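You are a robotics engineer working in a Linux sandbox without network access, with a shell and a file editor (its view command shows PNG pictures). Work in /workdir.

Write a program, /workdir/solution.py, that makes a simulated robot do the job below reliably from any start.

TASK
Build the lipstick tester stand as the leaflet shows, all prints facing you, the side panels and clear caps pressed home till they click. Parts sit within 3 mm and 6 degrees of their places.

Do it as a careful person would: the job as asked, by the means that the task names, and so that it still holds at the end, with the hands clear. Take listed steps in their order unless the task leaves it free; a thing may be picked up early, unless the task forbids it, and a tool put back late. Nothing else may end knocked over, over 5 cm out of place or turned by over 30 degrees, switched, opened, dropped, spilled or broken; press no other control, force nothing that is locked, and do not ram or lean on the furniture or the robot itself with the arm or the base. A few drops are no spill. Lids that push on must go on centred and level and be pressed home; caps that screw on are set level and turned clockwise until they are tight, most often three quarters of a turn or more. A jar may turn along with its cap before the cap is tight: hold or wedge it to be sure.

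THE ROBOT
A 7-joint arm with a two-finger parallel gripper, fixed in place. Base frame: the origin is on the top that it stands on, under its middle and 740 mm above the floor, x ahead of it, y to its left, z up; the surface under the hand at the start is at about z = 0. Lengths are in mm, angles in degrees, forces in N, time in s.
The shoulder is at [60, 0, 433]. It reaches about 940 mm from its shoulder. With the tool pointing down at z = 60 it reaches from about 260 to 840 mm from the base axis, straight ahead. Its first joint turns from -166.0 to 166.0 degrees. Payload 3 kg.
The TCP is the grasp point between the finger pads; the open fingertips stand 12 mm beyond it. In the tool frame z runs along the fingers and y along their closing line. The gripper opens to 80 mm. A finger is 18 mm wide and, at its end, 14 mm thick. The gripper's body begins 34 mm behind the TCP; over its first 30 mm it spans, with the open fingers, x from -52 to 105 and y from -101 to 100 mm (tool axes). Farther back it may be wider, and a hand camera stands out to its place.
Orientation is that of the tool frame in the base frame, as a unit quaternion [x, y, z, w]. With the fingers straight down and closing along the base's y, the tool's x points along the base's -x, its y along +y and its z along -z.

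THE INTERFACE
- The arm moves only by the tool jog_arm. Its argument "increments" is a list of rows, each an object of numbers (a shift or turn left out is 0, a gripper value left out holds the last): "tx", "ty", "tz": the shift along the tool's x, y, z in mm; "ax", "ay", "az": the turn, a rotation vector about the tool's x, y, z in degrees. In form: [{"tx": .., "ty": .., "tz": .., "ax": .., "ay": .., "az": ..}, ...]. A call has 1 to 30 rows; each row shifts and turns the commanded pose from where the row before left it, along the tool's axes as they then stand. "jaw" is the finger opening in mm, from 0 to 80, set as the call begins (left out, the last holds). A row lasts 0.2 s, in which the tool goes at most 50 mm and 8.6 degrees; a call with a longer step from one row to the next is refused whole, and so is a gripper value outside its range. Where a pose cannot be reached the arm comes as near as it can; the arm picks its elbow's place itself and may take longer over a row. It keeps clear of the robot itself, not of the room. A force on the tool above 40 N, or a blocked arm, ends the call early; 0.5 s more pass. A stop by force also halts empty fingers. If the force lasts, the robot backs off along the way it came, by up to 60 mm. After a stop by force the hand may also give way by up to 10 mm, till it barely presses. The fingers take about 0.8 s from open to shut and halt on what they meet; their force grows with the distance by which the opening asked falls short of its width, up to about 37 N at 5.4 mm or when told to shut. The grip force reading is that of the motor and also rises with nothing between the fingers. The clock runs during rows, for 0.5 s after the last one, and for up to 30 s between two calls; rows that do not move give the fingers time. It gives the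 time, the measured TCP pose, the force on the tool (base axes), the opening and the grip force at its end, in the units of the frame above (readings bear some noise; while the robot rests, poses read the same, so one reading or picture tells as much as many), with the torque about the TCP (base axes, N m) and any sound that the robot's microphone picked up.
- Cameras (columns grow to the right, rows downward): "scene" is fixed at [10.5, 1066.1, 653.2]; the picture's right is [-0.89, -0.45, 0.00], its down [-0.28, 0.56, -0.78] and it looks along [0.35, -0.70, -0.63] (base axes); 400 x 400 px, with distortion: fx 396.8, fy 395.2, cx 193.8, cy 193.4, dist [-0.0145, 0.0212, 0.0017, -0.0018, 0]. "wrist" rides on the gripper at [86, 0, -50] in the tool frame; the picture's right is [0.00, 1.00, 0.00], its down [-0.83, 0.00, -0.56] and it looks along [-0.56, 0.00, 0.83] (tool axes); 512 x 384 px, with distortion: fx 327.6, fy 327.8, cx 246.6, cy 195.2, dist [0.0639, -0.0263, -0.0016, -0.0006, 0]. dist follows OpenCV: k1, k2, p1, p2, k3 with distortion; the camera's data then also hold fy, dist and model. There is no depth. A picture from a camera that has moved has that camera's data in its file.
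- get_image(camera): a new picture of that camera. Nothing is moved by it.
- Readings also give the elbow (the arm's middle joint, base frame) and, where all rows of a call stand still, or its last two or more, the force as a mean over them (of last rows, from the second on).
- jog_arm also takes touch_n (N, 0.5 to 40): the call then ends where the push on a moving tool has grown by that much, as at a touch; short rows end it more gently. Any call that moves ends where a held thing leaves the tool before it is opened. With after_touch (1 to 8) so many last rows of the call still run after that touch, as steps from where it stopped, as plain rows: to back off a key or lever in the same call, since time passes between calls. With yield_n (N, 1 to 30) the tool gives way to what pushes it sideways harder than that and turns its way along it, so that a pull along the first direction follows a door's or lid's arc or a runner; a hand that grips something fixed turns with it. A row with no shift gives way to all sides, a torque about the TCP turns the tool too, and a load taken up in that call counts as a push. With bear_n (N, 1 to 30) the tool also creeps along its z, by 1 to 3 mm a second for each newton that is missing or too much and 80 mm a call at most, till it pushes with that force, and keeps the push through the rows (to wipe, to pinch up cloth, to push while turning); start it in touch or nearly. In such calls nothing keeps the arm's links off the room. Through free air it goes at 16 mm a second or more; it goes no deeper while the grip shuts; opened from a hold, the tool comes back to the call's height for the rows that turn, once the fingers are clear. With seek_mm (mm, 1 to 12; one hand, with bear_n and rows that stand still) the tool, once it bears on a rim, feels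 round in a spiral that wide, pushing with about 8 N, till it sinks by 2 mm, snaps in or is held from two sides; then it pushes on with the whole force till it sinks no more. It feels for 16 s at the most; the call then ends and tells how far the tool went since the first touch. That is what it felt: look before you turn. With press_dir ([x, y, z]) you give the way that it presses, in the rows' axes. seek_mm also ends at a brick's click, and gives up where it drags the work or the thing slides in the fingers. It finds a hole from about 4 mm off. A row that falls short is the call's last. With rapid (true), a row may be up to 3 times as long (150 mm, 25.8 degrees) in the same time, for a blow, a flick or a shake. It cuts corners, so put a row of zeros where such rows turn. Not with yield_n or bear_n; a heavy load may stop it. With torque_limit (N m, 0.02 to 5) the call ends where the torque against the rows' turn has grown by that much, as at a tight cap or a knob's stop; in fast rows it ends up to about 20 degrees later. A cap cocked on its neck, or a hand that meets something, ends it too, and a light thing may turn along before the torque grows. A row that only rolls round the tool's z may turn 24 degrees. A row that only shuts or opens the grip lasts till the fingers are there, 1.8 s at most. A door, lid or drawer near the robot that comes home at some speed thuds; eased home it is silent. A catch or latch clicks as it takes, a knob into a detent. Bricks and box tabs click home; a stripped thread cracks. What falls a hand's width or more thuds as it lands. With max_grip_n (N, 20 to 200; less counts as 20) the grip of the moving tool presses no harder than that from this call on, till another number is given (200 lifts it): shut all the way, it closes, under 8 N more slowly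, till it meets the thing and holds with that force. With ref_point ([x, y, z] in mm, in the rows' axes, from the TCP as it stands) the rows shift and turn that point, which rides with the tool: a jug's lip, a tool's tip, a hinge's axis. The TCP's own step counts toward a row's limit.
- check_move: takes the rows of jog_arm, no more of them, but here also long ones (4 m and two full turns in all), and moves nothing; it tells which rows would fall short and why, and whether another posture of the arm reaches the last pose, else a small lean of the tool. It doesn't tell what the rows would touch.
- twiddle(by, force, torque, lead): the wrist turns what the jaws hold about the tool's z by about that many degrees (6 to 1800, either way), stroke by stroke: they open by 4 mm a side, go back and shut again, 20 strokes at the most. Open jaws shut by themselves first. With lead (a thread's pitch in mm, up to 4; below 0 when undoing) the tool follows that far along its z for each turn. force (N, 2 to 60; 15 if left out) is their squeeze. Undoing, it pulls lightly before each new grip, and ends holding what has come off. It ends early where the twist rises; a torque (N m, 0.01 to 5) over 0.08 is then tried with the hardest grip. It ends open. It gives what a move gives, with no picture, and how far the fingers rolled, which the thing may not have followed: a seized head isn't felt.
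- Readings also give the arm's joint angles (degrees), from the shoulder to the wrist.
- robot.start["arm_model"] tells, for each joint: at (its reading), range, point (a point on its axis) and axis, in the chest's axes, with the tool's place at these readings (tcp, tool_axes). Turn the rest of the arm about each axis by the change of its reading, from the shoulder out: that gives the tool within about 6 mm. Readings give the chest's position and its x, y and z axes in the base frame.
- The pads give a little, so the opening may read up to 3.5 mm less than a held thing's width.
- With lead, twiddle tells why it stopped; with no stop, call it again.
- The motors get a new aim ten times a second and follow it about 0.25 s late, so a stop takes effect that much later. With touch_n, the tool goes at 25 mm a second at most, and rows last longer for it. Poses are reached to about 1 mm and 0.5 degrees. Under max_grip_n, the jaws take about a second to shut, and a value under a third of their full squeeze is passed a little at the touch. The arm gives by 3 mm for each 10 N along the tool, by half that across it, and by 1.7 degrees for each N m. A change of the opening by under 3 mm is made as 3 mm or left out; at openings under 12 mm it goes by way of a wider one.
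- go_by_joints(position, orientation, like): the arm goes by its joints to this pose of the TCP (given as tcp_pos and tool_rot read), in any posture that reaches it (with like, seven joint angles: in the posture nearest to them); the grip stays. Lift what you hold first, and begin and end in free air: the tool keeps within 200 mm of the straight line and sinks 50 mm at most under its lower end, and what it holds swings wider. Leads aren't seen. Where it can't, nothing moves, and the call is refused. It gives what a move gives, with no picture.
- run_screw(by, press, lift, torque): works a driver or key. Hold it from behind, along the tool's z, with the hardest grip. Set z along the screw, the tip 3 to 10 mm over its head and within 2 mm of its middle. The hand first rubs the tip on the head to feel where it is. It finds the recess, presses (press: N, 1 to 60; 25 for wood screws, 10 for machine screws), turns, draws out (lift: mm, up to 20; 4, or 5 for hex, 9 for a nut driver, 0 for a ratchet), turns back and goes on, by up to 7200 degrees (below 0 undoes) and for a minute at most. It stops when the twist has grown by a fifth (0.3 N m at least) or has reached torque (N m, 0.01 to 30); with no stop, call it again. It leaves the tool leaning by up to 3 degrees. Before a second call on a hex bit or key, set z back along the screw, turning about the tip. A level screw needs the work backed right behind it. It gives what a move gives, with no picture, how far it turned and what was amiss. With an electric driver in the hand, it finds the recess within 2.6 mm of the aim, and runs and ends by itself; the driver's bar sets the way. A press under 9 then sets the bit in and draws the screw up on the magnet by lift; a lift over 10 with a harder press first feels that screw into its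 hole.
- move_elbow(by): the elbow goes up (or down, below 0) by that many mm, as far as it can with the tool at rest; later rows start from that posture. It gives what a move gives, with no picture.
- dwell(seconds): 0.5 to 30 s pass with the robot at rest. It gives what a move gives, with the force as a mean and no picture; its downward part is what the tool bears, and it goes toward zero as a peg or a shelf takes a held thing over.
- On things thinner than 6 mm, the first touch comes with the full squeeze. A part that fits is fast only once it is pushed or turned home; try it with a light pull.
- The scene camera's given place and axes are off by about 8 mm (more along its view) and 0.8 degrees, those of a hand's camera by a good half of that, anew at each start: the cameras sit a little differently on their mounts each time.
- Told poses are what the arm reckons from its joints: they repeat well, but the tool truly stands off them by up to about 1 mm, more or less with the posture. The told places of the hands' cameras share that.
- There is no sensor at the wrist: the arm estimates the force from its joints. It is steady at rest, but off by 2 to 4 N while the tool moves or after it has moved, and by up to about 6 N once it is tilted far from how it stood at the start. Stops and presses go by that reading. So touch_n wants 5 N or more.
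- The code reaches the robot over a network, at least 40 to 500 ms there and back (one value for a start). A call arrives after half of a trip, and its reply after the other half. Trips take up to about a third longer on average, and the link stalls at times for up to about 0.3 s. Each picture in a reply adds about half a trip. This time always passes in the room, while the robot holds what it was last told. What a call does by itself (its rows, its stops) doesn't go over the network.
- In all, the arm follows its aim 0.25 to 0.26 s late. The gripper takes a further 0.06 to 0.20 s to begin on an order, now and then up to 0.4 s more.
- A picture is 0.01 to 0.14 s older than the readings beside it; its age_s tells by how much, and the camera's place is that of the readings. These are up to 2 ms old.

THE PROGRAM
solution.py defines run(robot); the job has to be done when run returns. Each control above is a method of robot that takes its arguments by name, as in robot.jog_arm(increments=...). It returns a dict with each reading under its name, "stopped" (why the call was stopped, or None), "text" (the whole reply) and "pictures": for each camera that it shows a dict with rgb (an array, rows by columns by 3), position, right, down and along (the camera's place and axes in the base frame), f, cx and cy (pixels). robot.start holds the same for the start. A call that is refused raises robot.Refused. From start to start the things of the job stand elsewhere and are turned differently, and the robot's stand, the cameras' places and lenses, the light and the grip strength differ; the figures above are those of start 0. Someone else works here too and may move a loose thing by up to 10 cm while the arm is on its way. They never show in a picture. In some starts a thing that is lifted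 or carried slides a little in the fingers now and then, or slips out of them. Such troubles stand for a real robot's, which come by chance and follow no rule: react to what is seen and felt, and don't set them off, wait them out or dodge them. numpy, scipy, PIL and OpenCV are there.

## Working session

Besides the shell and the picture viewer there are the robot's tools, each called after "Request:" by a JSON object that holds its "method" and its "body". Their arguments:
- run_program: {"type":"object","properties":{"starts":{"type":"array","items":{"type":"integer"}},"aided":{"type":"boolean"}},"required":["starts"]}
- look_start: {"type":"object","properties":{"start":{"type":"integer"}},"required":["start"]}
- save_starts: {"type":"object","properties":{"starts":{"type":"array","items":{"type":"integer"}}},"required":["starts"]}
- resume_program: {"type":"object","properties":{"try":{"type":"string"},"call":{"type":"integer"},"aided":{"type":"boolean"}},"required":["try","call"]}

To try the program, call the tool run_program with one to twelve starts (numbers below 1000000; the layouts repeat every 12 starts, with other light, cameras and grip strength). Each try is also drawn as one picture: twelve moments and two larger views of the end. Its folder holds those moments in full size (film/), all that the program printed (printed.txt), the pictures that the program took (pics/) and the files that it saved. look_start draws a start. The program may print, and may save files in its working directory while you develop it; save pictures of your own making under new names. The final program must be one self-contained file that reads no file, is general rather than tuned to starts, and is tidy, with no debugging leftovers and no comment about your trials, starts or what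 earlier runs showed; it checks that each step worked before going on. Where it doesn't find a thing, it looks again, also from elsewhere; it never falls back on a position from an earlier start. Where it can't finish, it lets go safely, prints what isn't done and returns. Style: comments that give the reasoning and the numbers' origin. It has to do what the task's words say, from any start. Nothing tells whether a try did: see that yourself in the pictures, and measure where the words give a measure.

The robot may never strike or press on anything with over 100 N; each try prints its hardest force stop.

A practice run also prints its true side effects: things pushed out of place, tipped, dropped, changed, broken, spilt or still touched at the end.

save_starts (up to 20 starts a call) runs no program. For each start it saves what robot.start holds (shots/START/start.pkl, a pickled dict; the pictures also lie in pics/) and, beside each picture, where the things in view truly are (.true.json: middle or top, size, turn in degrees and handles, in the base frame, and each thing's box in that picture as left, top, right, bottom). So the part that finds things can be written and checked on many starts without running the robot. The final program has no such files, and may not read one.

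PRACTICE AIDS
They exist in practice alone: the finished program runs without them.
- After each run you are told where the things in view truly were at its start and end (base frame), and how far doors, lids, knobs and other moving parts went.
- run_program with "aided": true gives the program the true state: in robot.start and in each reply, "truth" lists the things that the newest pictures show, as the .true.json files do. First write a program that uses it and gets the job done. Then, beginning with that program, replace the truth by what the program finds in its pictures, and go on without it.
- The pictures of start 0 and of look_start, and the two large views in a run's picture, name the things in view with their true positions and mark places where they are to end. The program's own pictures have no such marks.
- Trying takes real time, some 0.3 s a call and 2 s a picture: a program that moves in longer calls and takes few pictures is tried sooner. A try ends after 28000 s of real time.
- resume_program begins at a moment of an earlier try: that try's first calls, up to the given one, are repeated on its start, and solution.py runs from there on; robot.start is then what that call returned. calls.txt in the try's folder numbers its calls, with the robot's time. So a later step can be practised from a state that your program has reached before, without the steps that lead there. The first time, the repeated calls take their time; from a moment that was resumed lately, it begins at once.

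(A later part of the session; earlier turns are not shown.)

```bash
cd /workdir; cat src/b_arm.py
```

```text
# ---------------------------------------------------------------- kinematics

class Kinematics:
    """The arm as robot.start describes it. Joint angles are in degrees, and
    every method takes a stack of them, to weigh many candidates at once."""

    def __init__(self, start):
        model = start['arm_model']
        chest = shift(*start['chest position'])
        self.at = np.array(model['at'])
        self.low, self.high = np.array(model['range']).T
        self.points = apply(chest, model['point'])
        self.axes = unit(np.array(model['axis']))
        tool_axes = Rotation.from_matrix(np.array(model['tool_axes']).T).as_matrix()
        self.tool = chest @ rigid(tool_axes, model['tcp'])
        self.shoulder = self.points[0]

    def forward(self, q):
        """The tool's poses, and a point and the direction of each joint's axis."""
        R, t = np.tile(np.eye(3), (len(q), 1, 1)), np.zeros((len(q), 3))
        points, axes = [], []
        for point, axis, change in zip(self.points, self.axes, np.radians(q - self.at).T):
            points.append(R @ point + t)
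            axes.append(R @ axis)
            K, change = np.cross(np.eye(3), axis), change[:, None, None]
            R = R @ (np.eye(3) + np.sin(change) * K + (1 - np.cos(change)) * (K @ K))
            t = points[-1] - R @ point
        T = np.tile(np.eye(4), (len(q), 1, 1))
        T[:, :3, :3], T[:, :3, 3] = R, t
        return T @ self.tool, np.stack(points, 1), np.stack(axes, 1)

    def solve(self, goals, q, rounds=14, settle=False):
        """Damped least squares from the postures q. To `settle` is to use the spare
        freedom to keep the elbow up and the joints off their limits. Gives q and if it fits."""
        q = np.array(np.broadcast_to(q, (len(goals), 7)))
        for k in range(rounds + 1):
            T, points, axes = self.forward(q)
            spin = Rotation.from_matrix(goals[:, :3, :3] @ T[:, :3, :3].transpose(0, 2, 1))
            miss = np.hstack([(goals - T)[:, :3, 3] / 300, spin.as_rotvec()])
            if k == rounds:
                return q, norm(miss) < 0.002
            J = np.concatenate([np.cross(axes, T[:, None, :3, 3] - points) / 300, axes], 2)
            pull = np.maximum(self.low + 15 - q, 0) - np.maximum(q - self.high + 15, 0)
            weight = (pull != 0) * 1.0
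            pull[:, 2], weight[:, 2] = -q[:, 2], 0.1
            weight *= 0.03 * 0.7 ** k if settle and k < rounds - 5 else 0
            damping = 1e-5 + 0.1 * np.sum(miss ** 2, 1)
            normal = J @ J.transpose(0, 2, 1) + (weight + damping[:, None])[:, None] * np.eye(7)
            want = J @ miss[..., None] + (weight * np.radians(pull))[..., None]
            step = np.degrees(np.linalg.solve(normal, want)[..., 0])
            step *= np.minimum(1, 30 / (np.abs(step).max(1) + 1e-9))[:, None]
            q = np.clip(q + step, self.low + 0.5, self.high - 0.5)

    def within(self, goals):
        """A quick test of reach: up to the wrist, 207 mm behind the TCP, the links add up to 808 mm."""
        return norm(goals[:, :3, 3] - 207 * goals[:, :3, 2] - self.shoulder) < 808

    def postures(self, goals):
        """The easiest posture for each goal and its strain, infinite if there
        is none. Wrist bent either way and straight are tried in turn."""
        best, strain = np.zeros((len(goals), 7)), np.full(len(goals), np.inf)
        wrists = goals[:, :3, 3] - 207 * goals[:, :3, 2] - self.shoulder
        for swing, bend in ((0, 0), (-25, 70), (25, -70), (0, 140), (0, -140)):
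            todo = np.nonzero((strain > 3) & self.within(goals))[0]
            if not len(todo):
                break
            q = np.tile([0.0, 25, swing, 115, bend, 40, 0], (len(todo), 1))
            q[:, 0] = heading(wrists[todo].T) - swing
            rest = inv(self.forward(q)[0]) @ goals[todo]
            roll = np.degrees(np.arctan2(rest[:, 1, 0] - rest[:, 0, 1], rest[:, 0, 0] + rest[:, 1, 1]))
            lowest = (self.low[6] + self.high[6]) / 2 - 180
            q[:, 6] = (roll - lowest) % 360 + lowest
            q, fits = self.solve(goals[todo], q, 30, settle=True)
            new = np.where(fits, self.strain(q), np.inf)
            better = new < strain[todo]
            best[todo[better]], strain[todo[better]] = q[better], new[better]
        return best, strain

    def strain(self, q):
        """Grows near a joint's limit, with a swung elbow and with a straight one."""
        spare = np.minimum(q - self.low, self.high - q)
        spare[:, 3] = np.minimum(spare[:, 3], 0.6 * np.abs(q[:, 3] - 27))
        return np.sum(np.maximum(1 - spare / 15, 0) ** 2, 1) * 8 + np.abs(q[:, 2]) / 25 + (q[:, 4] / 100) ** 2


# -------------------------------------------------------------------- motion

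class Trouble(Exception):
    """A step did not work out; the caller looks again and tries anew."""


class NoWay(Trouble):
    """There is no room for a move, which therefore was not begun."""


class Lost(Trouble):
    """A thing is not where it should be; `places` are where to look for it."""

    def __init__(self, thing, places=None):
        super().__init__(f'the {thing.kind} is not where it should be')
        self.thing, self.places = thing, [thing.middle()] if places is None else places


class Arm:
    """Moves the tool, keeping clear of `things`."""

    def __init__(self, robot):
        self.robot = robot
        self.kin = Kinematics(robot.start)
        self.things = [Thing('mount', shift(), 4), Thing('pole', shift(-150, 180)),
                       Thing('column', shift(*self.kin.shoulder[:2]), 10)]
        self.held = self.hold = None  # the thing in the fingers, and its pose in the tool frame
        self.grip = 0.0  # the opening with which it was taken
        self.random = np.random.default_rng(0)
        self.clicked = False  # set by a click, cleared by whoever listens for one
        self.reply = robot.start
        self.take(robot.start)
        self.aim = self.pose

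    def take(self, reply):
        """Note a reply's readings, and raise the alarm if the fingers have shut on nothing."""
        self.reply, before = reply, np.array(self.reply['tcp_pos'])
        self.pose = rigid(Rotation.from_quat(reply['tool_rot']).as_matrix(), reply['tcp_pos'])
        self.q = np.array(reply['joint angles'])
        self.width = reply['width']
        self.clicked |= any(sound in str(reply.get('heard')) for sound in ('snap', 'click'))
        if self.held and (self.width < 0.4 * self.grip or 'left the tool' in str(reply['stopped'])):
            thing, self.held, self.aim = self.held, None, self.pose
            raise Lost(thing, [(before + self.pose[:3, 3]) / 2, before])
        return reply

    def obstacles(self, but=()):
        return [t for t in self.things if t is not self.held and t not in but]

    def bodies(self, but=()):
        """The obstacles that are really there, and so can hide something."""
        return [t for t in self.obstacles(but) if t.kind not in KEEP_OUTS]

    def hand_room(self, poses, opening, but=(), enough=30.0):
        """Room around the hand. The fingertips may come right down to the table."""
        body, tips = apply(poses, HAND), apply(poses, fingers(opening))
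        room = room_around(np.hstack([body, tips]), self.obstacles(but), enough)
        room = np.minimum(room, 2 * body[..., 2].min(1))
        return np.where(tips[..., 2].min(1) < 0, -1, room)

    def link_room(self, q):
        """Room around the forearm and wrist, as balls 62 mm in radius (they
        bulge by 75 mm along the sixth axis), and between hand and upper arm."""
        T, joints, axes = self.kin.forward(q)
        elbow, wrist, flange = joints[:, 3], joints[:, 5], joints[:, 6]
        balls = [elbow + (wrist - elbow) * s for s in np.linspace(0, 1, 7)]
        balls += [wrist + 75 * axes[:, 5], wrist + 65 * axes[:, 5] + (elbow - wrist) / 4]
        balls = np.stack(balls + [flange - back * T[:, :3, 2] for back in (60, 107, 135)], 1)
        outer = [t for t in self.obstacles() if t.kind != 'column']
        room = np.minimum(room_around(balls, outer, 100.0), balls[..., 2].min(1)) - 62
        upper = np.stack([joints[:, 1] + (elbow - joints[:, 1]) * s for s in (0.2, 0.5, 0.8)], 1)
        gaps = norm(apply(T, HAND[::12])[:, :, None] - upper[:, None])
        return np.minimum(room, gaps.min((1, 2)) - 85)

    def path_room(self, q):
        """Room at each posture of a free move, for the load too."""
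        poses = self.kin.forward(q)[0]
        points = [HAND[::2], fingers(self.width)[::2]]
        if self.held:
            points.append(apply(self.hold, self.held.skin(12)))
        points = apply(poses, np.vstack(points))
        room = np.minimum(room_around(points, self.obstacles()), points[..., 2].min(1))
        return np.minimum(room, self.link_room(q))

    def jog(self, goals, step=30.0, still=0, **options):
        """Go through the poses in straight lines, then stand for `still` rows."""
        rows, here = [], self.aim
        for goal in np.reshape(goals, (-1, 4, 4)):
            way = untwist(inv(here) @ goal)
            count = int(np.ceil(max(norm(way[:3]) / step, norm(way[3:]) / 7, 1e-6)))
            stops = [twist(way * k / count) for k in range(count + 1)]
            rows += [untwist(inv(a) @ b) for a, b in zip(stops, stops[1:])]
            here = goal
        rows += [np.zeros(6)] * still
        rows = [dict(zip(('tx', 'ty', 'tz', 'ax', 'ay', 'az'), map(float, row))) for row in rows]
        for first in range(0, len(rows), 30):
            if self.take(self.robot.jog_arm(increments=rows[first:first + 30], **options))['stopped']:
                break
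        feeling = self.reply['stopped'] or 'bear_n' in options or 'yield_n' in options
        self.aim = self.pose if feeling or not self.is_at(here, 2.5) else here
        return self.reply

    def is_at(self, goal, within):
        miss = untwist(inv(self.pose) @ goal)
        return norm(miss[:3]) < within and norm(miss[3:]) < within

    def line(self, goal, step=30.0, **options):
        """Go straight to a pose. After a press the robot's own aim lies deeper
        than the tool, by an untold amount, which a second try makes up."""
        for _ in range(2):
            if self.jog(goal, step, **options)['stopped']:
                break
            if self.is_at(goal, 2.5):
                return
        raise Trouble(f"a move fell short ({self.reply['stopped']})")

    def jaws(self, opening, still=1, **options):
        return self.jog(self.aim, still=still, jaw=float(opening), **options)

    def swing(self, q, longest=50.0):
        """Go to the posture q by the joints. Over a long leg the robot may
        choose a way of its own, so no joint turns by more than `longest`."""
        for stop in np.linspace(self.q, q, int(np.abs(q - self.q).max() / longest) + 2)[1:]:
            goal = self.kin.forward(stop[None])[0][0]
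            try:
                self.take(self.robot.go_by_joints(
                    position=goal[:3, 3].tolist(), like=stop.tolist(),
                    orientation=Rotation.from_matrix(goal[:3, :3]).as_quat().tolist()))
            except self.robot.Refused as refusal:
                if longest < 10:
                    raise Trouble(f'a move was refused ({refusal})') from None
                self.swing(stop, longest / 2)
            arrived = not self.reply['stopped'] and self.is_at(goal, 6)
            self.aim = goal if arrived else self.pose  # later rows count from the aim, not from the reading
            if not arrived:
                raise Trouble(f"a move fell short ({self.reply['stopped']})")

    def column(self, pose, q):
        """Heights straight above a pose that the arm can rise to, with their postures."""
        heights = np.array([0, 20, 45, 75, 110, 150, 200, 260.0])
        above, fits = self.kin.solve(np.array([raised(pose, h) for h in heights]), q)
        above[0], fits[0] = q, True
        room = self.path_room(above)
        fits[1:] &= (room[1:] >= min(room[0], 10) - 3) & (np.abs(np.diff(above, axis=0)).max(1) < 35)
        good = np.logical_and.accumulate(fits)
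        good &= room >= min(room[good].max(), 10)
        return heights[good], above[good]

    def is_free(self, a, b, room_a, room_b, wanted):
        """If the joints can go straight from a to b, with the wanted room except
        near tighter ends, and within what go_by_joints allows the tool."""
        q = np.linspace(a, b, int(np.abs(b - a).max() / 2.5) + 5)
        tcp = self.kin.forward(q)[0][:, :3, 3]
        if (tcp[:, 2].min() < min(tcp[0, 2], tcp[-1, 2]) - 35
                or norm(tcp - np.linspace(tcp[0], tcp[-1], len(q))).max() > 150):
            return False
        need = np.minimum(wanted, np.minimum(room_a - 2 + 0.2 * norm(tcp - tcp[0]),
                                             room_b - 2 + 0.2 * norm(tcp - tcp[-1])))
        return all((self.path_room(q[k::4]) >= need[k::4]).all() for k in (2, 0, 1, 3))

    def detours(self, q, other):
        """Random postures: some a little above q, some on the way from
        it to a high posture in which the tool is over all on the table."""
        pose = self.kin.forward(q[None])[0][0]
        steps = self.random.normal([0, 0, 50, 0, 0, 0], [70, 70, 50, 8, 8, 8], (30, 6))
        steps[:8, 2:] = 5, 0, 0, 0  # level ones lead out from under something
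        close, fits = self.kin.solve(np.array([shift(*s[:3]) @ pose @ twist(s * [0, 0, 0, 1, 1, 1])
                                               for s in steps]), q)
        between = q + (other - q) * self.random.uniform(-0.1, 0.5, (15, 1))
        high = np.array([[b[0] + b[2], -10, 0, 130, 0, 60, b[6] + b[4]] for b in between])
        far = between + (high - between) * self.random.uniform(0.2, 1, (15, 1))
        return np.clip(np.vstack([close[fits], far]), self.kin.low + 3, self.kin.high - 3)

    def route(self, goal, q_goal, rooms=(20, 20, 12, 12, 8, 8)):
        """A free way: straight up, across by the joints, and straight down.
        Low ways come first, so that a load has least far to fall. It is the
        shortest path through a few postures, each leg tested only when needed.
        If there is none, other postures are tried, and with less room."""
        lifts, first = self.column(self.pose, self.q)
        drops, last = self.column(goal, q_goal)
        vias = np.vstack([self.detours(first[min(3, len(first) - 1)], q_goal),
                          self.detours(last[min(3, len(last) - 1)], self.q)])
        nodes = np.vstack([first, last, vias[self.path_room(vias) > rooms[0] + 0.5]])
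        room, z = self.path_room(nodes), self.kin.forward(nodes)[0][:, 2, 3]
        queue, done = [(lift, i, (i,)) for i, lift in enumerate(lifts)], set()
        for _ in range(6000):
            if not queue:
                break
            cost, i, path = heapq.heappop(queue)
            if i < 0:
                return lifts[path[0]], nodes[list(path)]
            j = path[max(len(path) - 2, 0)]
            if i in done or (j != i and not self.is_free(nodes[j], nodes[i], room[j], room[i], rooms[0])):
                continue
            done.add(i)
            if 0 <= i - len(first) < len(last):
                heapq.heappush(queue, (cost + drops[i - len(first)], -1, path))
            for k in set(range(len(first), len(nodes))) - done:
                leg = 150 + np.abs(nodes[k] - nodes[i]).max() + 0.3 * (z[i] + z[k])
                heapq.heappush(queue, (cost + leg, k, path + (k,)))
        if len(rooms) == 1:
            raise NoWay('there is no free way')
        return self.route(goal, q_goal, rooms[1:])

    def travel(self, goal, q_goal=None):
        """Go to a pose in free air."""
        if q_goal is None:
            q, strain = self.kin.postures(goal[None])
            if not np.isfinite(strain[0]):
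                raise NoWay('a pose is out of reach')
            q_goal = q[0]
        if self.path_room(q_goal[None])[0] < -2:
            raise NoWay('something is in the way')
        near = np.abs(q_goal - self.q).max() < 25
        if near:
            room = self.path_room(np.linspace(self.q, q_goal, 8))
            near = room.min() > min(room[0], room[-1], 14) - 1
        if not near:
            for _ in range(3):  # on the way up the robot picks its own posture
                lift, stops = self.route(goal, q_goal)
                if lift:
                    self.line(raised(self.pose, lift))
                if np.abs(stops[0] - self.q).max() < 12:
                    break
            for q in stops[1:]:
                self.swing(q)
        self.line(goal)
```

```bash
cd /workdir; cat src/c_plan.py; cat tracer.py ed.py droptest.py t47.py
```

```text
# ------------------------------------------------------------------ grasping

# pose: of the tool in the part's frame; width: of the part there; cost: 0 for the
# best hold; slack: how much wider the part is to fingers that come askew.
Grasp = namedtuple('Grasp', 'pose width cost slack', defaults=[0])
# Where the tool is to be, the arm's posture at the start of its last straight
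# stretch, that start, and the finger opening that fits in there.
Stance = namedtuple('Stance', 'cost pose q start opening')
NO_STANCE = Stance(np.inf, None, None, None, None)
Way = namedtuple('Way', 'cost grasp stance')


def tip_depth(lean):
    """How far the lowest corner of a leaning finger (18 mm wide) is under the TCP."""
    return 12.7 * abs(np.cos(np.radians(lean))) + 9 * abs(np.sin(np.radians(lean)))


def round_grasps(thing):
    """Side grasps; a lean of 0 is from the part's top. Those near 45 degrees
    suit a part both lying and standing, so they can turn it upright."""
    radius = thing.solids[0].half[0]
    for lean in (0, 10, -10, 20, -20, 30, -30, 38, -38, 45, -45):
        if thing.kind in SHADES:  # by the sleeve, since the palm must clear the tip
            height, width = 37 + tip_depth(lean), 16
        else:
            height, width = thing.height - 14, 2 * radius
        yield Grasp(shift(z=height) @ hand_down(0, lean), width, (lean / 25) ** 2)
    for lean in (45, 50, 70, 90, -90, -110, -135):
        back = max(0, tip_depth(90 - lean) + 1 - radius) * np.sign(lean)  # tips off the table
        height = {'cap': 28, 'pot': 34}.get(thing.kind, 31) if abs(lean) < 60 else 22
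        yield Grasp(shift(-back, 0, height) @ hand_down(0, lean), 2 * radius, 1 + (abs(lean) - 45) / 45)


def awkward_round_grasps(thing, random):
    """Random grasps that come askew, by the ends or with the very fingertips,
    to fetch a part from beside something or from the end of the arm's reach."""
    radius, lipstick, standing = thing.solids[0].half[0], thing.kind in SHADES, abs(thing.pose[2, 2]) > 0.7
    width, side = 16 if lipstick and standing else 2 * radius, resting_poses(thing)[1]
    for yaw, lean, tilt, off in random.uniform([0, -52, -15, 0], [360, 52, 15, 1], (60 if standing else 900, 4)):
        tool = turn('z', yaw) @ turn('x', tilt) @ hand_down(0, lean)
        skew = abs(tilt) if standing else 90 - abs(90 - yaw % 180)
        sin, cos = np.sin(np.radians(skew)), np.cos(np.radians(skew))
        span = min(thing.height * sin + width * cos, (width + 18 * sin) / cos)  # over the ends, or a pad's edges
        tips = [apply(tool, finger)[:, 2].min() for finger in np.split(fingers(span + 6), 2)]
        cost = 4 + (tilt / 9) ** 2 + 4 * sin * cos
        if standing:
            height = 37 - min(tips) if lipstick else thing.height - 14
            tool = shift(*-off * 12 * tool[:2, 2], height) @ tool
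            yield Grasp(tool, width, cost + 3 * off ** 2, 2 * np.ceil((span - width) / 2))
        elif max(tips) - min(tips) < radius - 1 and (skew < 35 or not lipstick):  # its tip is soft
            along = -6 - 12 * off if lipstick else (2 * off - 1) * max(0, 10 - skew / 4)
            tool = shift(along, 0, max(radius, 1.5 - min(tips))) @ tool
            yield Grasp(inv(side) @ tool, width, cost, 2 * np.ceil((span - width) / 2))


def hold_of(grasp):
    """The part's pose in the shut fingers: taken up to 40 degrees askew, it turns square to the pads."""
    hold = inv(grasp.pose)
    if grasp.slack and abs(hold[1, 2]) < 0.65:
        return rigid(Rotation.align_vectors(hold[:3, 2] * (X + Z), hold[:3, 2])[0].as_matrix()) @ hold
    return hold


def flat_grasps(thing):
    """Grasps across the part's thickness, from above."""
    for side in (1, -1):
        for lean in (0, 10, -10, 20, -20, 30, -30):
            cost = (lean / 20) ** 2
            if thing.kind == 'panel':  # on the tall half, but near the middle
                yield Grasp(shift(0, 9, 56 + abs(lean) / 7) @ hand_down(90 * side, lean), 6, cost)
            elif thing.kind == 'card':  # off the middle, so that the camera sees down one edge
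                if lean <= 0:
                    yield Grasp(shift(-28 * side, 0, 182 - lean / 6) @ hand_down(90 - 90 * side, lean), 3, cost)
            elif abs(lean) <= 20:
                for along, tips in ((0, 2), (27, 2), (-27, 2), (0, 9)):  # a shallow hold lifts the palm
                    yield Grasp(shift(along, 0, tip_depth(lean) + tips) @ hand_down(90 - 90 * side, lean),
                                34, cost + abs(along) / 12 + (tips - 2) / 3)


def awkward_flat_grasps(thing, random):
    """Random grasps across any of the boxes that make up a fallen part."""
    down, floor = -thing.pose[2, :3], apply(thing.pose, thing.skin(1e3))[:, 2].min()
    pad = np.array([(x, 0, z) for x in np.arange(-8, 9, 2) for z in np.arange(-7, 12, 2)])  # 4 mm2 a point
    for _ in range(1200):
        solid = thing.solids[random.integers(len(thing.solids))]
        across = np.eye(3)[random.integers(3)] * random.choice([-1, 1])
        width = 2 * abs(solid.half @ across)
        if width > 64 or abs(down @ across) > 0.75:
            continue
        along = unit(down - (down @ across) * across)
        point = solid.centre + solid.half * random.uniform(-1, 1, 3) * (1 - np.abs(across))
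        lean = np.clip(random.normal(0, 50), -45, 45)  # 45 degrees either way stands a flat part up
        tool = rigid(np.c_[np.cross(across, along), across, along], point) @ turn('y', lean)
        hand = np.vstack([fingers(width + 6), fingers(max(width + 12, 14)), HAND])
        sunk = floor + 1.2 - apply(thing.pose @ tool, hand[:2 * len(FINGER)])[:, 2].min()
        tool = tool @ shift(z=-max(sunk, 0) / (down @ tool[:3, 2]))
        area = 4 * np.sum(solid.distance(apply(tool, pad)) < 0)
        way_in = apply(thing.pose @ tool, np.vstack([hand, hand - 15 * Z, hand - 30 * Z]))
        if area > 15 and thing.distance(way_in).min() + thing.margin > 1.5:
            yield Grasp(tool, width, 3 + 100 / area + norm(point - Z * thing.height / 3) / 15)


def grasps_for(thing):
    return list(round_grasps(thing) if thing.round else flat_grasps(thing))


def awkward_grasps_for(thing, random):
    return list((awkward_round_grasps if thing.round else awkward_flat_grasps)(thing, random))


def resting_poses(thing):
    """The steady poses of a part on the table, its middle over the origin: under four times as high as wide."""
    turns = [('y', 0), ('y', 90)] + [('y', -90), ('x', 90), ('x', -90), ('x', 180)] * (not thing.round)
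    poses = [turn(*t) @ shift(z=-thing.height / 2) for t in turns]
    corners = thing.solids[0].skin(1e3) if thing.round else thing.skin(1e3)
    return [raised(pose, -points[:, 2].min()) for pose, points in zip(poses, apply(np.array(poses), corners))
            if np.ptp(points[:, 2]) < 4 * np.ptp(points[:, :2], axis=0).min()]


class Planner:
    """Chooses grasps that have room and can be reached at both ends of a move."""

    def __init__(self, arm, scout):
        self.arm, self.scout = arm, scout

    def stances(self, thing, poses, grasps, rise=None, but=()):
        """For each pose of the thing and each grasp, the best stance. To pick,
        the tool comes along its axis; to set down, from `rise` mm above."""
        index, tools = [], []
        holds = [inv(hold_of(grasp)) if rise else grasp.pose for grasp in grasps]
        for i, pose in enumerate(poses):
            spins = [0]
            if thing.round:  # if it lies, its x axis is spun to point down or up
                spins = range(0, 360, 15) if abs(pose[2, 2]) > 0.7 else heading(-pose[2]) + np.array([0, 180])
            spun = pose @ np.array([turn('z', spin) for spin in spins])
            for j, hold in enumerate(holds):
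                steep = [T for T in spun @ hold if T[2, 2] < -0.6 and (abs(T[2, 1]) < 0.3 or not thing.round)]
                tools += steep
                index += [(i, j)] * len(steep)
        best = [[NO_STANCE] * len(grasps) for _ in poses]
        if not tools:
            return best
        index, tools, kin = np.array(index), np.array(tools), self.arm.kin
        starts = shift(z=rise) @ tools if rise else tools @ shift(z=-55)
        widths = np.array([grasps[j].width + grasps[j].slack for j in index[:, 1]])
        cost, opening = np.full(len(tools), np.inf), widths + 0.0
        for gap, penalty in ((12, 0), (6, 1.5)):  # the fingers open less where it is tight
            for width in set(widths):
                todo = np.nonzero((widths == width) & (cost > penalty) & kin.within(tools))[0]
                room = np.full(len(todo), 12.0)
                for path in (tools, (tools + starts) / 2, starts, raised(tools, 25)):
                    live = room > 1
                    if live.any():
                        room[live] = np.minimum(room[live], self.arm.hand_room(
                            path[todo[live]], max(width + gap, 14), (thing, *but), 12.0))
                new = np.where(room > 1, ((12 - room) / 3.5) ** 2 + penalty, np.inf)
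                opening[todo[new < cost[todo]]] = max(width + gap, 14)
                cost[todo] = np.minimum(cost[todo], new)
        live = np.nonzero(np.isfinite(cost))[0]
        if len(live):
            q, strain = kin.postures(tools[live])
            q_start, fits = kin.solve(starts[live], q)
            fits &= np.isfinite(strain) & (np.abs(q_start - q).max(1) < 40)
            fits &= np.minimum(self.arm.link_room(q), self.arm.link_room(q_start)) > 8
            total = cost[live] + (strain + kin.strain(q_start)) / 2
            for k in np.nonzero(fits)[0]:
                n = live[k]
                i, j = index[n]
                if total[k] < best[i][j].cost:
                    best[i][j] = Stance(total[k], tools[n], q_start[k], starts[n], opening[n])
        return best

    def ways(self, thing, but=()):
        """The ways to pick a thing up, were the things `but` gone; the best first."""
        ways = []
        for awkward in (False, True):
            if all(way.cost > 9 for way in ways) or not (thing.round or thing.upright()):
                grasps = awkward_grasps_for(thing, self.arm.random) if awkward else grasps_for(thing)
                stances = self.stances(thing, [thing.pose], grasps, but=but)[0]
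                ways += [Way(g.cost + s.cost, g, s) for g, s in zip(grasps, stances) if s is not NO_STANCE]
        return sorted(ways, key=lambda way: way.cost)

    def ease(self, thing, but):
        return min([way.cost for way in self.ways(thing, but)], default=np.inf)

    def spots(self, thing):
        """Free places on the table in front of the stand, the roomiest first."""
        grid = apply(self.scout.plinth.pose, [(x, y, 12) for x in range(-260, 181, 40) for y in range(-390, -119, 30)])
        reach = norm(grid[:, :2] - self.arm.kin.shoulder[:2])
        grid = grid[(reach > 330) & (reach < 640) & (self.scout.inland(grid) > 90)]  # it might roll
        room = room_around(grid[:, None], self.arm.obstacles([thing]), 130.0)
        chosen = []
        for k in np.argsort(-room):
            if all(norm(grid[k] - c) > 70 for c in chosen):
                chosen.append(grid[k])
        return chosen[:5]

    def rests(self, thing, pose):
        """A resting pose at the free places, turned every way."""
        yaws = [0] if thing.round and pose[2, 2] > 0.9 else range(0, 360, 30)
        rests = np.array([shift(*spot[:2]) @ turn('z', yaw) @ pose for spot in self.spots(thing) for yaw in yaws])
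        return rests[room_around(apply(rests, thing.skin()), self.arm.obstacles([thing])) > 25] if len(rests) else []

    def plan(self, thing, seat, rise, but, limit):
        """The way to pick a thing up, and where to set it down: in its seat or,
        if that costs over `limit`, at a place from where it is better to take."""
        ways, choices = self.ways(thing)[:24 if thing.round else None], []
        if limit > 0:
            seated = self.stances(thing, [seat], [way.grasp for way in ways], rise, but)[0]
            choices += [(way.cost + down.cost, way, seat) for way, down in zip(ways, seated)]
        if ways and thing.kind != 'card' and all(cost > limit for cost, _, _ in choices):  # it can't be had flat
            ways = ways[:10] if thing.round else ways[::len(ways) // 40 + 1]
            for pose in resting_poses(thing):
                grasps, rests = grasps_for(thing), self.rests(thing, pose)
                if not thing.round and pose[2, 2] < 0.9:
                    grasps = awkward_grasps_for(Thing(thing.kind, pose), self.arm.random)
                seated = self.stances(thing, [seat], grasps, rise, but)[0]
                grasps = [g._replace(cost=g.cost + s.cost) for g, s in zip(grasps, seated) if s is not NO_STANCE]
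                grasps = sorted(grasps, key=lambda grasp: grasp.cost)[:16]
                for rest, downs, ups in zip(rests, self.stances(thing, rests, [way.grasp for way in ways], 35),
                                            self.stances(thing, rests, grasps)):
                    later = min([40] + [grasp.cost + up.cost for grasp, up in zip(grasps, ups)])
                    choices += [((way.cost + down.cost) / 2 + later + 3, way, rest) for way, down in zip(ways, downs)]
        cost, way, rest = min(choices, key=lambda choice: choice[0], default=(np.inf, None, None))
        if not np.isfinite(cost):
            raise NoWay(f'no grasp of the {thing.kind} has room')
        return way, rest
# development tracing of core's methods
import core,time,traceback,numpy as np,pickle,functools,sys
from core import *
import dev
D={'depth':0,'robot':None,'job':None,'t0':time.process_time()}
def ps(T):
    if abs(T[2,2])>0.9: return '(%.1f %.1f %.1f y%.1f%s)'%(*T[:3,3],heading(T[:,0]),'' if T[2,2]>0.9995 else ' t%.1f'%angle(T[:3,2],Z))
    return '(%.1f %.1f %.1f top>%.0f t%.0f)'%(*T[:3,3],heading(T[:,2]),angle(T[:3,2],Z))
def fmt(a):
    if isinstance(a,Thing): return a.kind+ps(a.pose)
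    if isinstance(a,Seat): return 'seat:%s(%.0f,%.0f)'%(a.kind,*a.pose[:2,3])
    if isinstance(a,Grasp): return 'grasp(%.0f %.0f %.0f lean%.0f c%.1f)'%(*a.pose[:3,3],angle(a.pose[:3,2],-Z),a.cost)
    if isinstance(a,Way): return 'way(c%.1f %s yaw%.0f tilt%.0f %s o%.0f)'%(a.cost,fmt(a.grasp),heading(-a.stance.pose[:,0]),angle(a.stance.pose[:3,2],-Z),'slack%d'%a.grasp.slack if a.grasp.slack else '',a.stance.opening)
    if isinstance(a,Stance): return 'stance(c%.1f o%s)'%(a.cost,a.opening)
    if isinstance(a,View): return 'V%d'%getattr(a,'n',-1)
    if isinstance(a,np.ndarray): return ps(a) if a.shape==(4,4) else (str(a.round(1).tolist()) if a.size<8 else 'arr')
    if isinstance(a,(list,tuple)): return '['+' '.join(fmt(x) for x in a[:6])+']'
    if isinstance(a,(float,np.floating)): return '%.2f'%a
    return str(a)[:40]
def say(*a):
    r=D['robot']; print('%4d %5.0f %4.0f'%(r.n,r.last['time'],time.process_time()-D['t0']),' '*D['depth']+' '.join(a),file=D['out'],flush=True)
def wrap(cls,name,enter=False):
    f=getattr(cls,name)
    @functools.wraps(f)
    def g(*a,**k):
        args=' '.join(fmt(x) for x in (a[1:] if isinstance(cls,type) else a[:2]))
        if enter: say('>',name,args); D['depth']+=1
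        try: r=f(*a,**k)
        except Exception as e:
            if enter: D['depth']-=1
            say('!',name,type(e).__name__,str(e))
            if isinstance(e,ValueError) and not getattr(e,'told',0): e.told=1; traceback.print_exc(file=D['out']); print('VALUEERROR',e)
            raise
        if enter: D['depth']-=1
        else: say(name,args,'->',fmt(r),*( ['now',fmt(a[1])] if name in('refine','calibrate') else ['now',fmt(a[0])] if name=='fit' else []))
        return r
    setattr(cls,name,g)
def install(robot,out):
    D['robot']=robot; D['out']=out
    if D.get('done'): return
    D['done']=1
    snap=Scout.snap
    def s(self):
        v=snap(self); v.n=D['robot'].n
        if D.get('states') is not None:
            pickle.dump((v.n,[(t.kind,t.pose) for t in self.arm.things if t is not self.arm.held],self.camera.slant,self.camera.wood,self.arm.width,(self.arm.held.kind,self.arm.pose@self.arm.hold) if self.arm.held else None,[(t.margin,t.sure,t.askew) for t in self.arm.things if t is not self.arm.held],self.table),D['states']); D['states'].flush()
        return v
    Scout.snap=s
    for n in 'survey find_plinth overview inspect check_stand find_again'.split(): wrap(Scout,n,True)
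    for n in 'search calibrate refine'.split(): wrap(Scout,n)
    for n in 'mount pick insert press verify move_aside clear_back make_room set_down give_up_load'.split(): wrap(Job,n,True)
    for n in 'feel_in stand_is_there is_barred'.split(): wrap(Job,n)
    wrap(Planner,'plan')
    for k,f in list(FACING.items()):
        def g(t,v,o,f=f):
            r=f(t,v,o); say('facing',fmt(t),fmt(v),fmt(float(r))); return r
        FACING[k]=g
    fit0=core.fit
    def fit1(t,views,*a,**k):
        r=fit0(t,views,*a,**k)
        if sys._getframe(1).f_code.co_name in('verify',):
            j=D['job']; ref=j.arm.pose@j.arm.hold if j.arm.held is t else None
            say(' fit',fmt(t),fmt(r),*(['d',fmt(untwist(inv(ref)@t.pose))] if ref is not None else []))
        return r
    core.fit=fit1
    init=Job.__init__
    def i(self,r): init(self,r); D['job']=self
    Job.__init__=i
def run(robot):
    r=dev.Log(robot); D['states']=open('states.pkl','wb'); install(r,open('trace.txt','w'))
    try: core.run(r)
    except Exception: traceback.print_exc(file=sys.stdout); traceback.print_exc(file=D['out'])
    print('calls',r.n,'time',r.last['time'],'cpu',round(time.process_time()-D['t0']))
    j=D['job']
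    if j.scout.plinth: print('plinth',ps(j.scout.plinth.pose))
def sub(p,*pairs):
    p='/workdir/src/'+p; s=open(p).read()
    for a,b in zip(pairs[::2],pairs[1::2]):
        assert s.count(a)==1,(p,a,s.count(a)); s=s.replace(a,b)
    open(p,'w').write(s)
def between(p,a,b,new):
    p='/workdir/src/'+p; s=open(p).read(); assert s.count(a)==1,(a,s.count(a)); i=s.index(a); j=s.index(b,i+1) if b else len(s)
    open(p,'w').write(s[:i]+new+s[j:])
# dev: drop each of the chosen kinds once on its way, to practise the recovery
import core,tracer,numpy as np
from core import *
def run(robot,kinds=('panel','panel','white','grey'),steps=3):
    g=np.random.default_rng(int(abs(robot.start['pictures']['wrist']['f'])*1000)); todo=list(kinds); del core.STEPS[steps:]
    insert=Job.insert; seen=set()
    def ins(s,seat):
        arm=s.arm; t=arm.held
        if t.kind in todo and id(seat) not in seen:
            todo.remove(t.kind); seen.add(id(seat)); where=g.choice(['lift','mid','mid','hover'])
            st=s.planner.stances(t,[s.pose_of(seat)],[Grasp(inv(arm.hold),arm.grip,0)],seat.rise,s.hosts(seat))[0][0]
            if where=='lift': arm.line(raised(arm.pose,g.uniform(20,60)))
            elif where=='hover': arm.travel(st.start,st.q)
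            else:
                lift,stops=arm.route(st.start,st.q)
                if lift: arm.line(raised(arm.pose,lift))
                path=np.vstack([np.linspace(a,b,10) for a,b in zip(stops,stops[1:])]); k=int(g.uniform(0.25,0.85)*len(path))
                for q in stops[1:k//10+1]: arm.swing(q)
                arm.swing(path[k])
            arm.held=None; arm.jog(arm.aim@shift(*g.normal(0,6,2)),jaw=arm.width+25.,still=5); print('DROP',t.kind,where,arm.pose[:3,3].round())
            raise Lost(t,[arm.pose[:3,3]])
        insert(s,seat)
    Job.insert=ins; Job.clear_back=lambda s:None
    tracer.run(robot)
import pickle,numpy as np,cv2,sys,dev
def stat(rgb):
    full=rgb.astype(np.float32); g0=full[:300].mean(2)
    noise=np.median(np.abs(g0-cv2.GaussianBlur(g0,None,1)))
    rgb=cv2.GaussianBlur(full,None,1)[:300:3,::3].reshape(-1,3)+1; r,g,b=np.log(rgb).T
    ok=(rgb.max(1)<248)&(rgb[:,1]>50); w=r-b; c=np.percentile(w[ok],90)
    for _ in range(3): u=ok&(abs(w-c)<.15); c=np.median(w[u])
    return u.mean(),(rgb.max(1)>=248).mean(),np.median((r-g)[u]),np.median((g-b)[u]),np.median(rgb[u,1]),noise
A=[]
for s in range(200,400):
    st=pickle.load(open(f'shots/{s}/start.pkl','rb')); A.append((s,*stat(st['pictures']['wrist']['rgb']),*stat(st['pictures']['scene']['rgb'])[2:4]))
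A=np.array(A); A=A[A[:,1]>0.12]; np.set_printoptions(precision=3,suppress=True,linewidth=150)
print(len(A)); print(np.percentile(A[:,1:],[0,5,25,50,75,95,100],axis=0))
for c,name in((2,'clip'),(3,'rg'),(4,'gb'),(5,'G'),(6,'noise')):
    o=np.argsort(A[:,c]); print(name,'low',A[o[:5],0].astype(int),A[o[:5],c],'high',A[o[-6:],0].astype(int),A[o[-6:],c])
print(np.corrcoef(A[:,[3,4,7,8]].T))
st=dev.readlog('runs/042_start70')[0][3]
for c in('wrist','scene'): print(c,np.array(stat(st['pictures'][c]['rgb'])))
```

```bash
cd /workdir; cat t36.py; cat dev.py; cat ov.py | head -50; free -m; ls runs | tail -20; du -sh runs
```

```text
# offline survey benchmark on logged pictures
import dev,glob,re,numpy as np,os,ov,sys,time,pickle
from core import *
from multiprocessing import Pool
CAPS={0:[(273,485),(232,494),(363,711)],1:[(745,46),(755,413),(787,178)],2:[(546,417),(810,292),(744,477)],3:[(597,-414),(691,-484),(570,-34)],4:[(482,386),(556,352),(856,109)],5:[(82,559),(49,634),(317,727)],6:[(370,259),(818,109),(493,399)],7:[(424,-53),(598,-529),(487,-555)],8:[(820,364),(827,195),(703,449)],9:[(780,-49),(603,-55),(803,-151)],10:[(666,335),(500,322),(800,243)],11:[(448,613),(346,718),(78,642)]}
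def cases():
    out=[]
    for d in sorted(glob.glob('runs/0[23]*')):
        if not os.path.exists(d+'/trace.txt') or not os.path.exists(d+'/states.pkl'): continue
        t=open(d+'/trace.txt').read()
        if 'find_plinth' not in t[:200]: continue
        m=re.search(r'(\d+) +\d+ +\d+ +search tray',t)
        if m: out.append((d,int(m.group(1))))
    return out
def load(d,n):
    j,L,S=ov.world(d,n); 
    later=min([k for k in S if k>n],default=n)
    t=open(d+'/trace.txt').read(); first=int(re.search(r'search tray \[V(\d+)',t).group(1))
    views=[ov.view_of(L,S,k,later) for k in sorted(S) if first<=k<=n]
    j.scout.camera.slant=S[later][2]; j.scout.camera.wood=S[later][3]
    for v in views: v.camera=j.scout.camera
    if len(S[n])<=6:
        j.scout.spread_table(views)
    P=[p for k,p in S[later][1] if k=='plinth']
    if P: j.scout.plinth.pose=P[0]
    return j,views
def one(c):
    d,n=c; j,views=load(d,n); sc=j.scout; T=dev.start_truth(int(d.split('start')[1])); t0=time.process_time()
    shares={}
    s0=sc.search
    def s(*a,**k):
        r=s0(*a,**k); shares[id(r[0])]=r[1]; return r
    sc.search=s
    for kind in dict.fromkeys(KIT):
        while sc.missing(kind) and sc.find(kind,views): pass
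    if hasattr(sc,'sort_shades'): sc.sort_shades()
    T=T+[dict(name='clear lipstick cap',centre=[*c,10]) for c in CAPS[int(d.split('start')[1])%12]]
    msg=[]; low=[]
    for t in j.arm.things:
        if t.kind in KIT and t.kind not in('panel','card','tray'):
            e=min([(norm((t.middle()-x['centre'])[:2]),dev.kind_of(x)) for x in T if dev.kind_of(x) in KIT and (dev.kind_of(x)!='tray' or t.kind=='tray')])
            if e[0]>8 or e[1]!=t.kind: msg.append('%s(%.0f,%.0f|%.0f,%.0f) is %s %.0f off sh%.2f'%(t.kind,*t.middle()[:2],*apply(inv(sc.plinth.pose),t.middle())[:2],e[1],e[0],shares[id(t)]))
            else: low.append((round(shares[id(t)],2),t.kind))
    msg+=['no cap at %s'%x['centre'][:2] for x in T if dev.kind_of(x)=='cap' and min(norm((t.middle()-x['centre'])[:2]) for t in j.arm.things if t.kind=='cap')>8]
    msg+=['missing '+k for k in dict.fromkeys(KIT) if sc.missing(k)]
    return '%s %d %.0fs %s %s'%(d[5:],len(views),time.process_time()-t0,sorted(low)[:2],'; '.join(msg))
if __name__=='__main__':
    C=[c for c in cases() if len(sys.argv)<2 or any(a in c[0] for a in sys.argv[1:])]
    with Pool(2) as p:
        for r in p.imap(one,C): print(r.replace('np.float64','').replace("'",''),flush=True)
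# development helpers: logging proxy and truth
import pickle,time,json
class Log:
    def __init__(s,robot,verbose=True):
        s._r=robot; s.start=robot.start; s.Refused=robot.Refused; s.n=0; s.verbose=verbose; s.last=robot.start; s.f=open('log.pkl','wb'); s.t0=time.time(); s.tag=''; s.err=open('refused.txt','w',buffering=1)
        pickle.dump((0,'start',{},robot.start,''),s.f)
    def __getattr__(s,name):
        def call(**k):
            try: r=getattr(s._r,name)(**k)
            except s.Refused as e:
                print('REFUSED',name,s.last['tcp_pos'],s.last['joint angles'],{a:[round(x,1) for x in b] for a,b in k.items() if a in('position','like')},e,file=s.err); s.n+=1; pickle.dump((s.n,name,k,{'refused':str(e)},s.tag),s.f); raise
            s.n+=1; pickle.dump((s.n,name,k,r,s.tag),s.f); s.f.flush()
            if 'tcp_pos' in r: s.last=r
            if 'leant' in r['text']: print('LEANT',s.n,[a for a in r if 'leant' in a])
            if r.get('truth'): s.truth=r['truth']
            return r
        return call
def readlog(d):
    out=[]
    with open(d+'/log.pkl','rb') as f:
        while True:
            try: out.append(pickle.load(f))
            except Exception: return out
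KIND={'lipstick stand plinth':'plinth','white tier bar':'white','grey tier bar':'grey','header card':'card','applicator pot':'pot','stepped side panel':'panel','clear lipstick cap':'cap','lipstick rack':'tray'}
def kind_of(t): return KIND.get(t['name'],t['name'].split()[0])
def truth_pose(t):
    from core import shift,turn
    c=t['centre']
    if t['tilt']<20: return shift(c[0],c[1],t['foot_top_z'][0])@turn('z',t['yaw'])
    return shift(*c)@turn('z',t['yaw'])@turn('y',t['tilt'])@shift(z=-t['size'][2]/2)
def start_truth(n):
    T={}
    for c in('scene','wrist'):
        for t in json.load(open(f'/workdir/shots/{n%12}/pics/000_{c}.true.json'))['things']: T[(t['name'],tuple(t['centre']))]=t
    return list(T.values())
# overlay the program's beliefs on logged pictures: ov.py DIR n n n ...
import sys,pickle,cv2,numpy as np,dev,core
from core import *
def states(d):
    S={}
    with open(d+'/states.pkl','rb') as f:
        while True:
            try: s=pickle.load(f); S[s[0]]=s
            except Exception: return S
def view_of(L,S,n,m=None):
    st=L[0][3]; cam=Camera(st['pictures']['wrist'],rigid(Rotation.from_quat(st['tool_rot']).as_matrix(),st['tcp_pos']))
    s=S[m or n]; cam.slant=s[2]; cam.wood=s[3]
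    return View(L[n][3]['pictures']['wrist'],cam,S[n][4])
def world(d,n,at=None):
    L=dev.readlog(d); S=states(d); s=S[max(k for k in S if k<=n)]
    class R: start=L[0][3]
    j=Job(R); arm=j.arm
    arm.things=[Thing(k,p,{'leaflet':4,'easel':5,'rack':2,'mount':4,'column':10}.get(k,1.0 if k in KIT else 0)) for k,p in s[1]]
    if len(s)>6:
        for t,x in zip(arm.things,s[6]): t.margin,t.sure,t.askew=x
        j.scout.table=s[7]
    j.scout.camera.slant,j.scout.camera.wood=s[2],s[3]
    j.scout.plinth=next((t for t in arm.things if t.kind=='plinth'),None)
    arm.take([e[3] for e in L[:(at or n)+1] if 'tcp_pos' in e[3]][-1]); arm.aim=arm.pose
    return j,L,S
def draw(v,things,sc=1):
    im=cv2.resize(v.rgb.astype(np.uint8),None,fx=sc,fy=sc,interpolation=cv2.INTER_CUBIC)
    for t in things:
        if t.coloured:
            p=outline(t,v,[o for o in things if o.kind not in('unseen','goods','sign','easel')])[1]
            for x,y in ((p+0.5)*sc-0.5).round().astype(int): cv2.circle(im,(int(x),int(y)),0 if sc<2 else 1,(0,255,0),-1)
    return im
def grid(ims,cols):
    while len(ims)%cols: ims.append(ims[0]*0)
    return np.vstack([np.hstack(ims[i:i+cols]) for i in range(0,len(ims),cols)])
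if __name__=='__main__':
    d=sys.argv[1]; L=dev.readlog(d); S=states(d); ims=[]; a=sys.argv[2:]
    sc=2 if len(a)<3 else 1
    for x in a:
        raw=x.endswith('r'); x=x.rstrip('r')
        n=int(x.split(':')[0]); m=int(x.split(':')[1]) if ':' in x else n
        m=min(k for k in S if k>=m) if m<=max(S) else max(S)
        v=view_of(L,S,n,m); T=[Thing(k,p) for k,p in S[m][1]]+([Thing(*S[n][5])] if S[n][5] else [])
        im=draw(v,[] if raw else T,sc); cv2.putText(im,str(n),(4,16),0,0.6,(255,0,0),2); ims.append(im)
    cv2.imwrite('v/ov.png',grid(ims,min(3,len(ims)) if len(ims)!=4 else 2)[...,::-1])
               total        used        free      shared  buff/cache   available
Mem:            3984         358        3280          13         576        3626
Swap:              0           0           0
038_start39
038_start45
039_start39
039_start48
040_start39
040_start45
041_start39
041_start45
042_start60
042_start61
042_start62
042_start63
042_start64
042_start65
042_start66
042_start67
042_start68
042_start69
042_start70
042_start71
5.1G	runs
```

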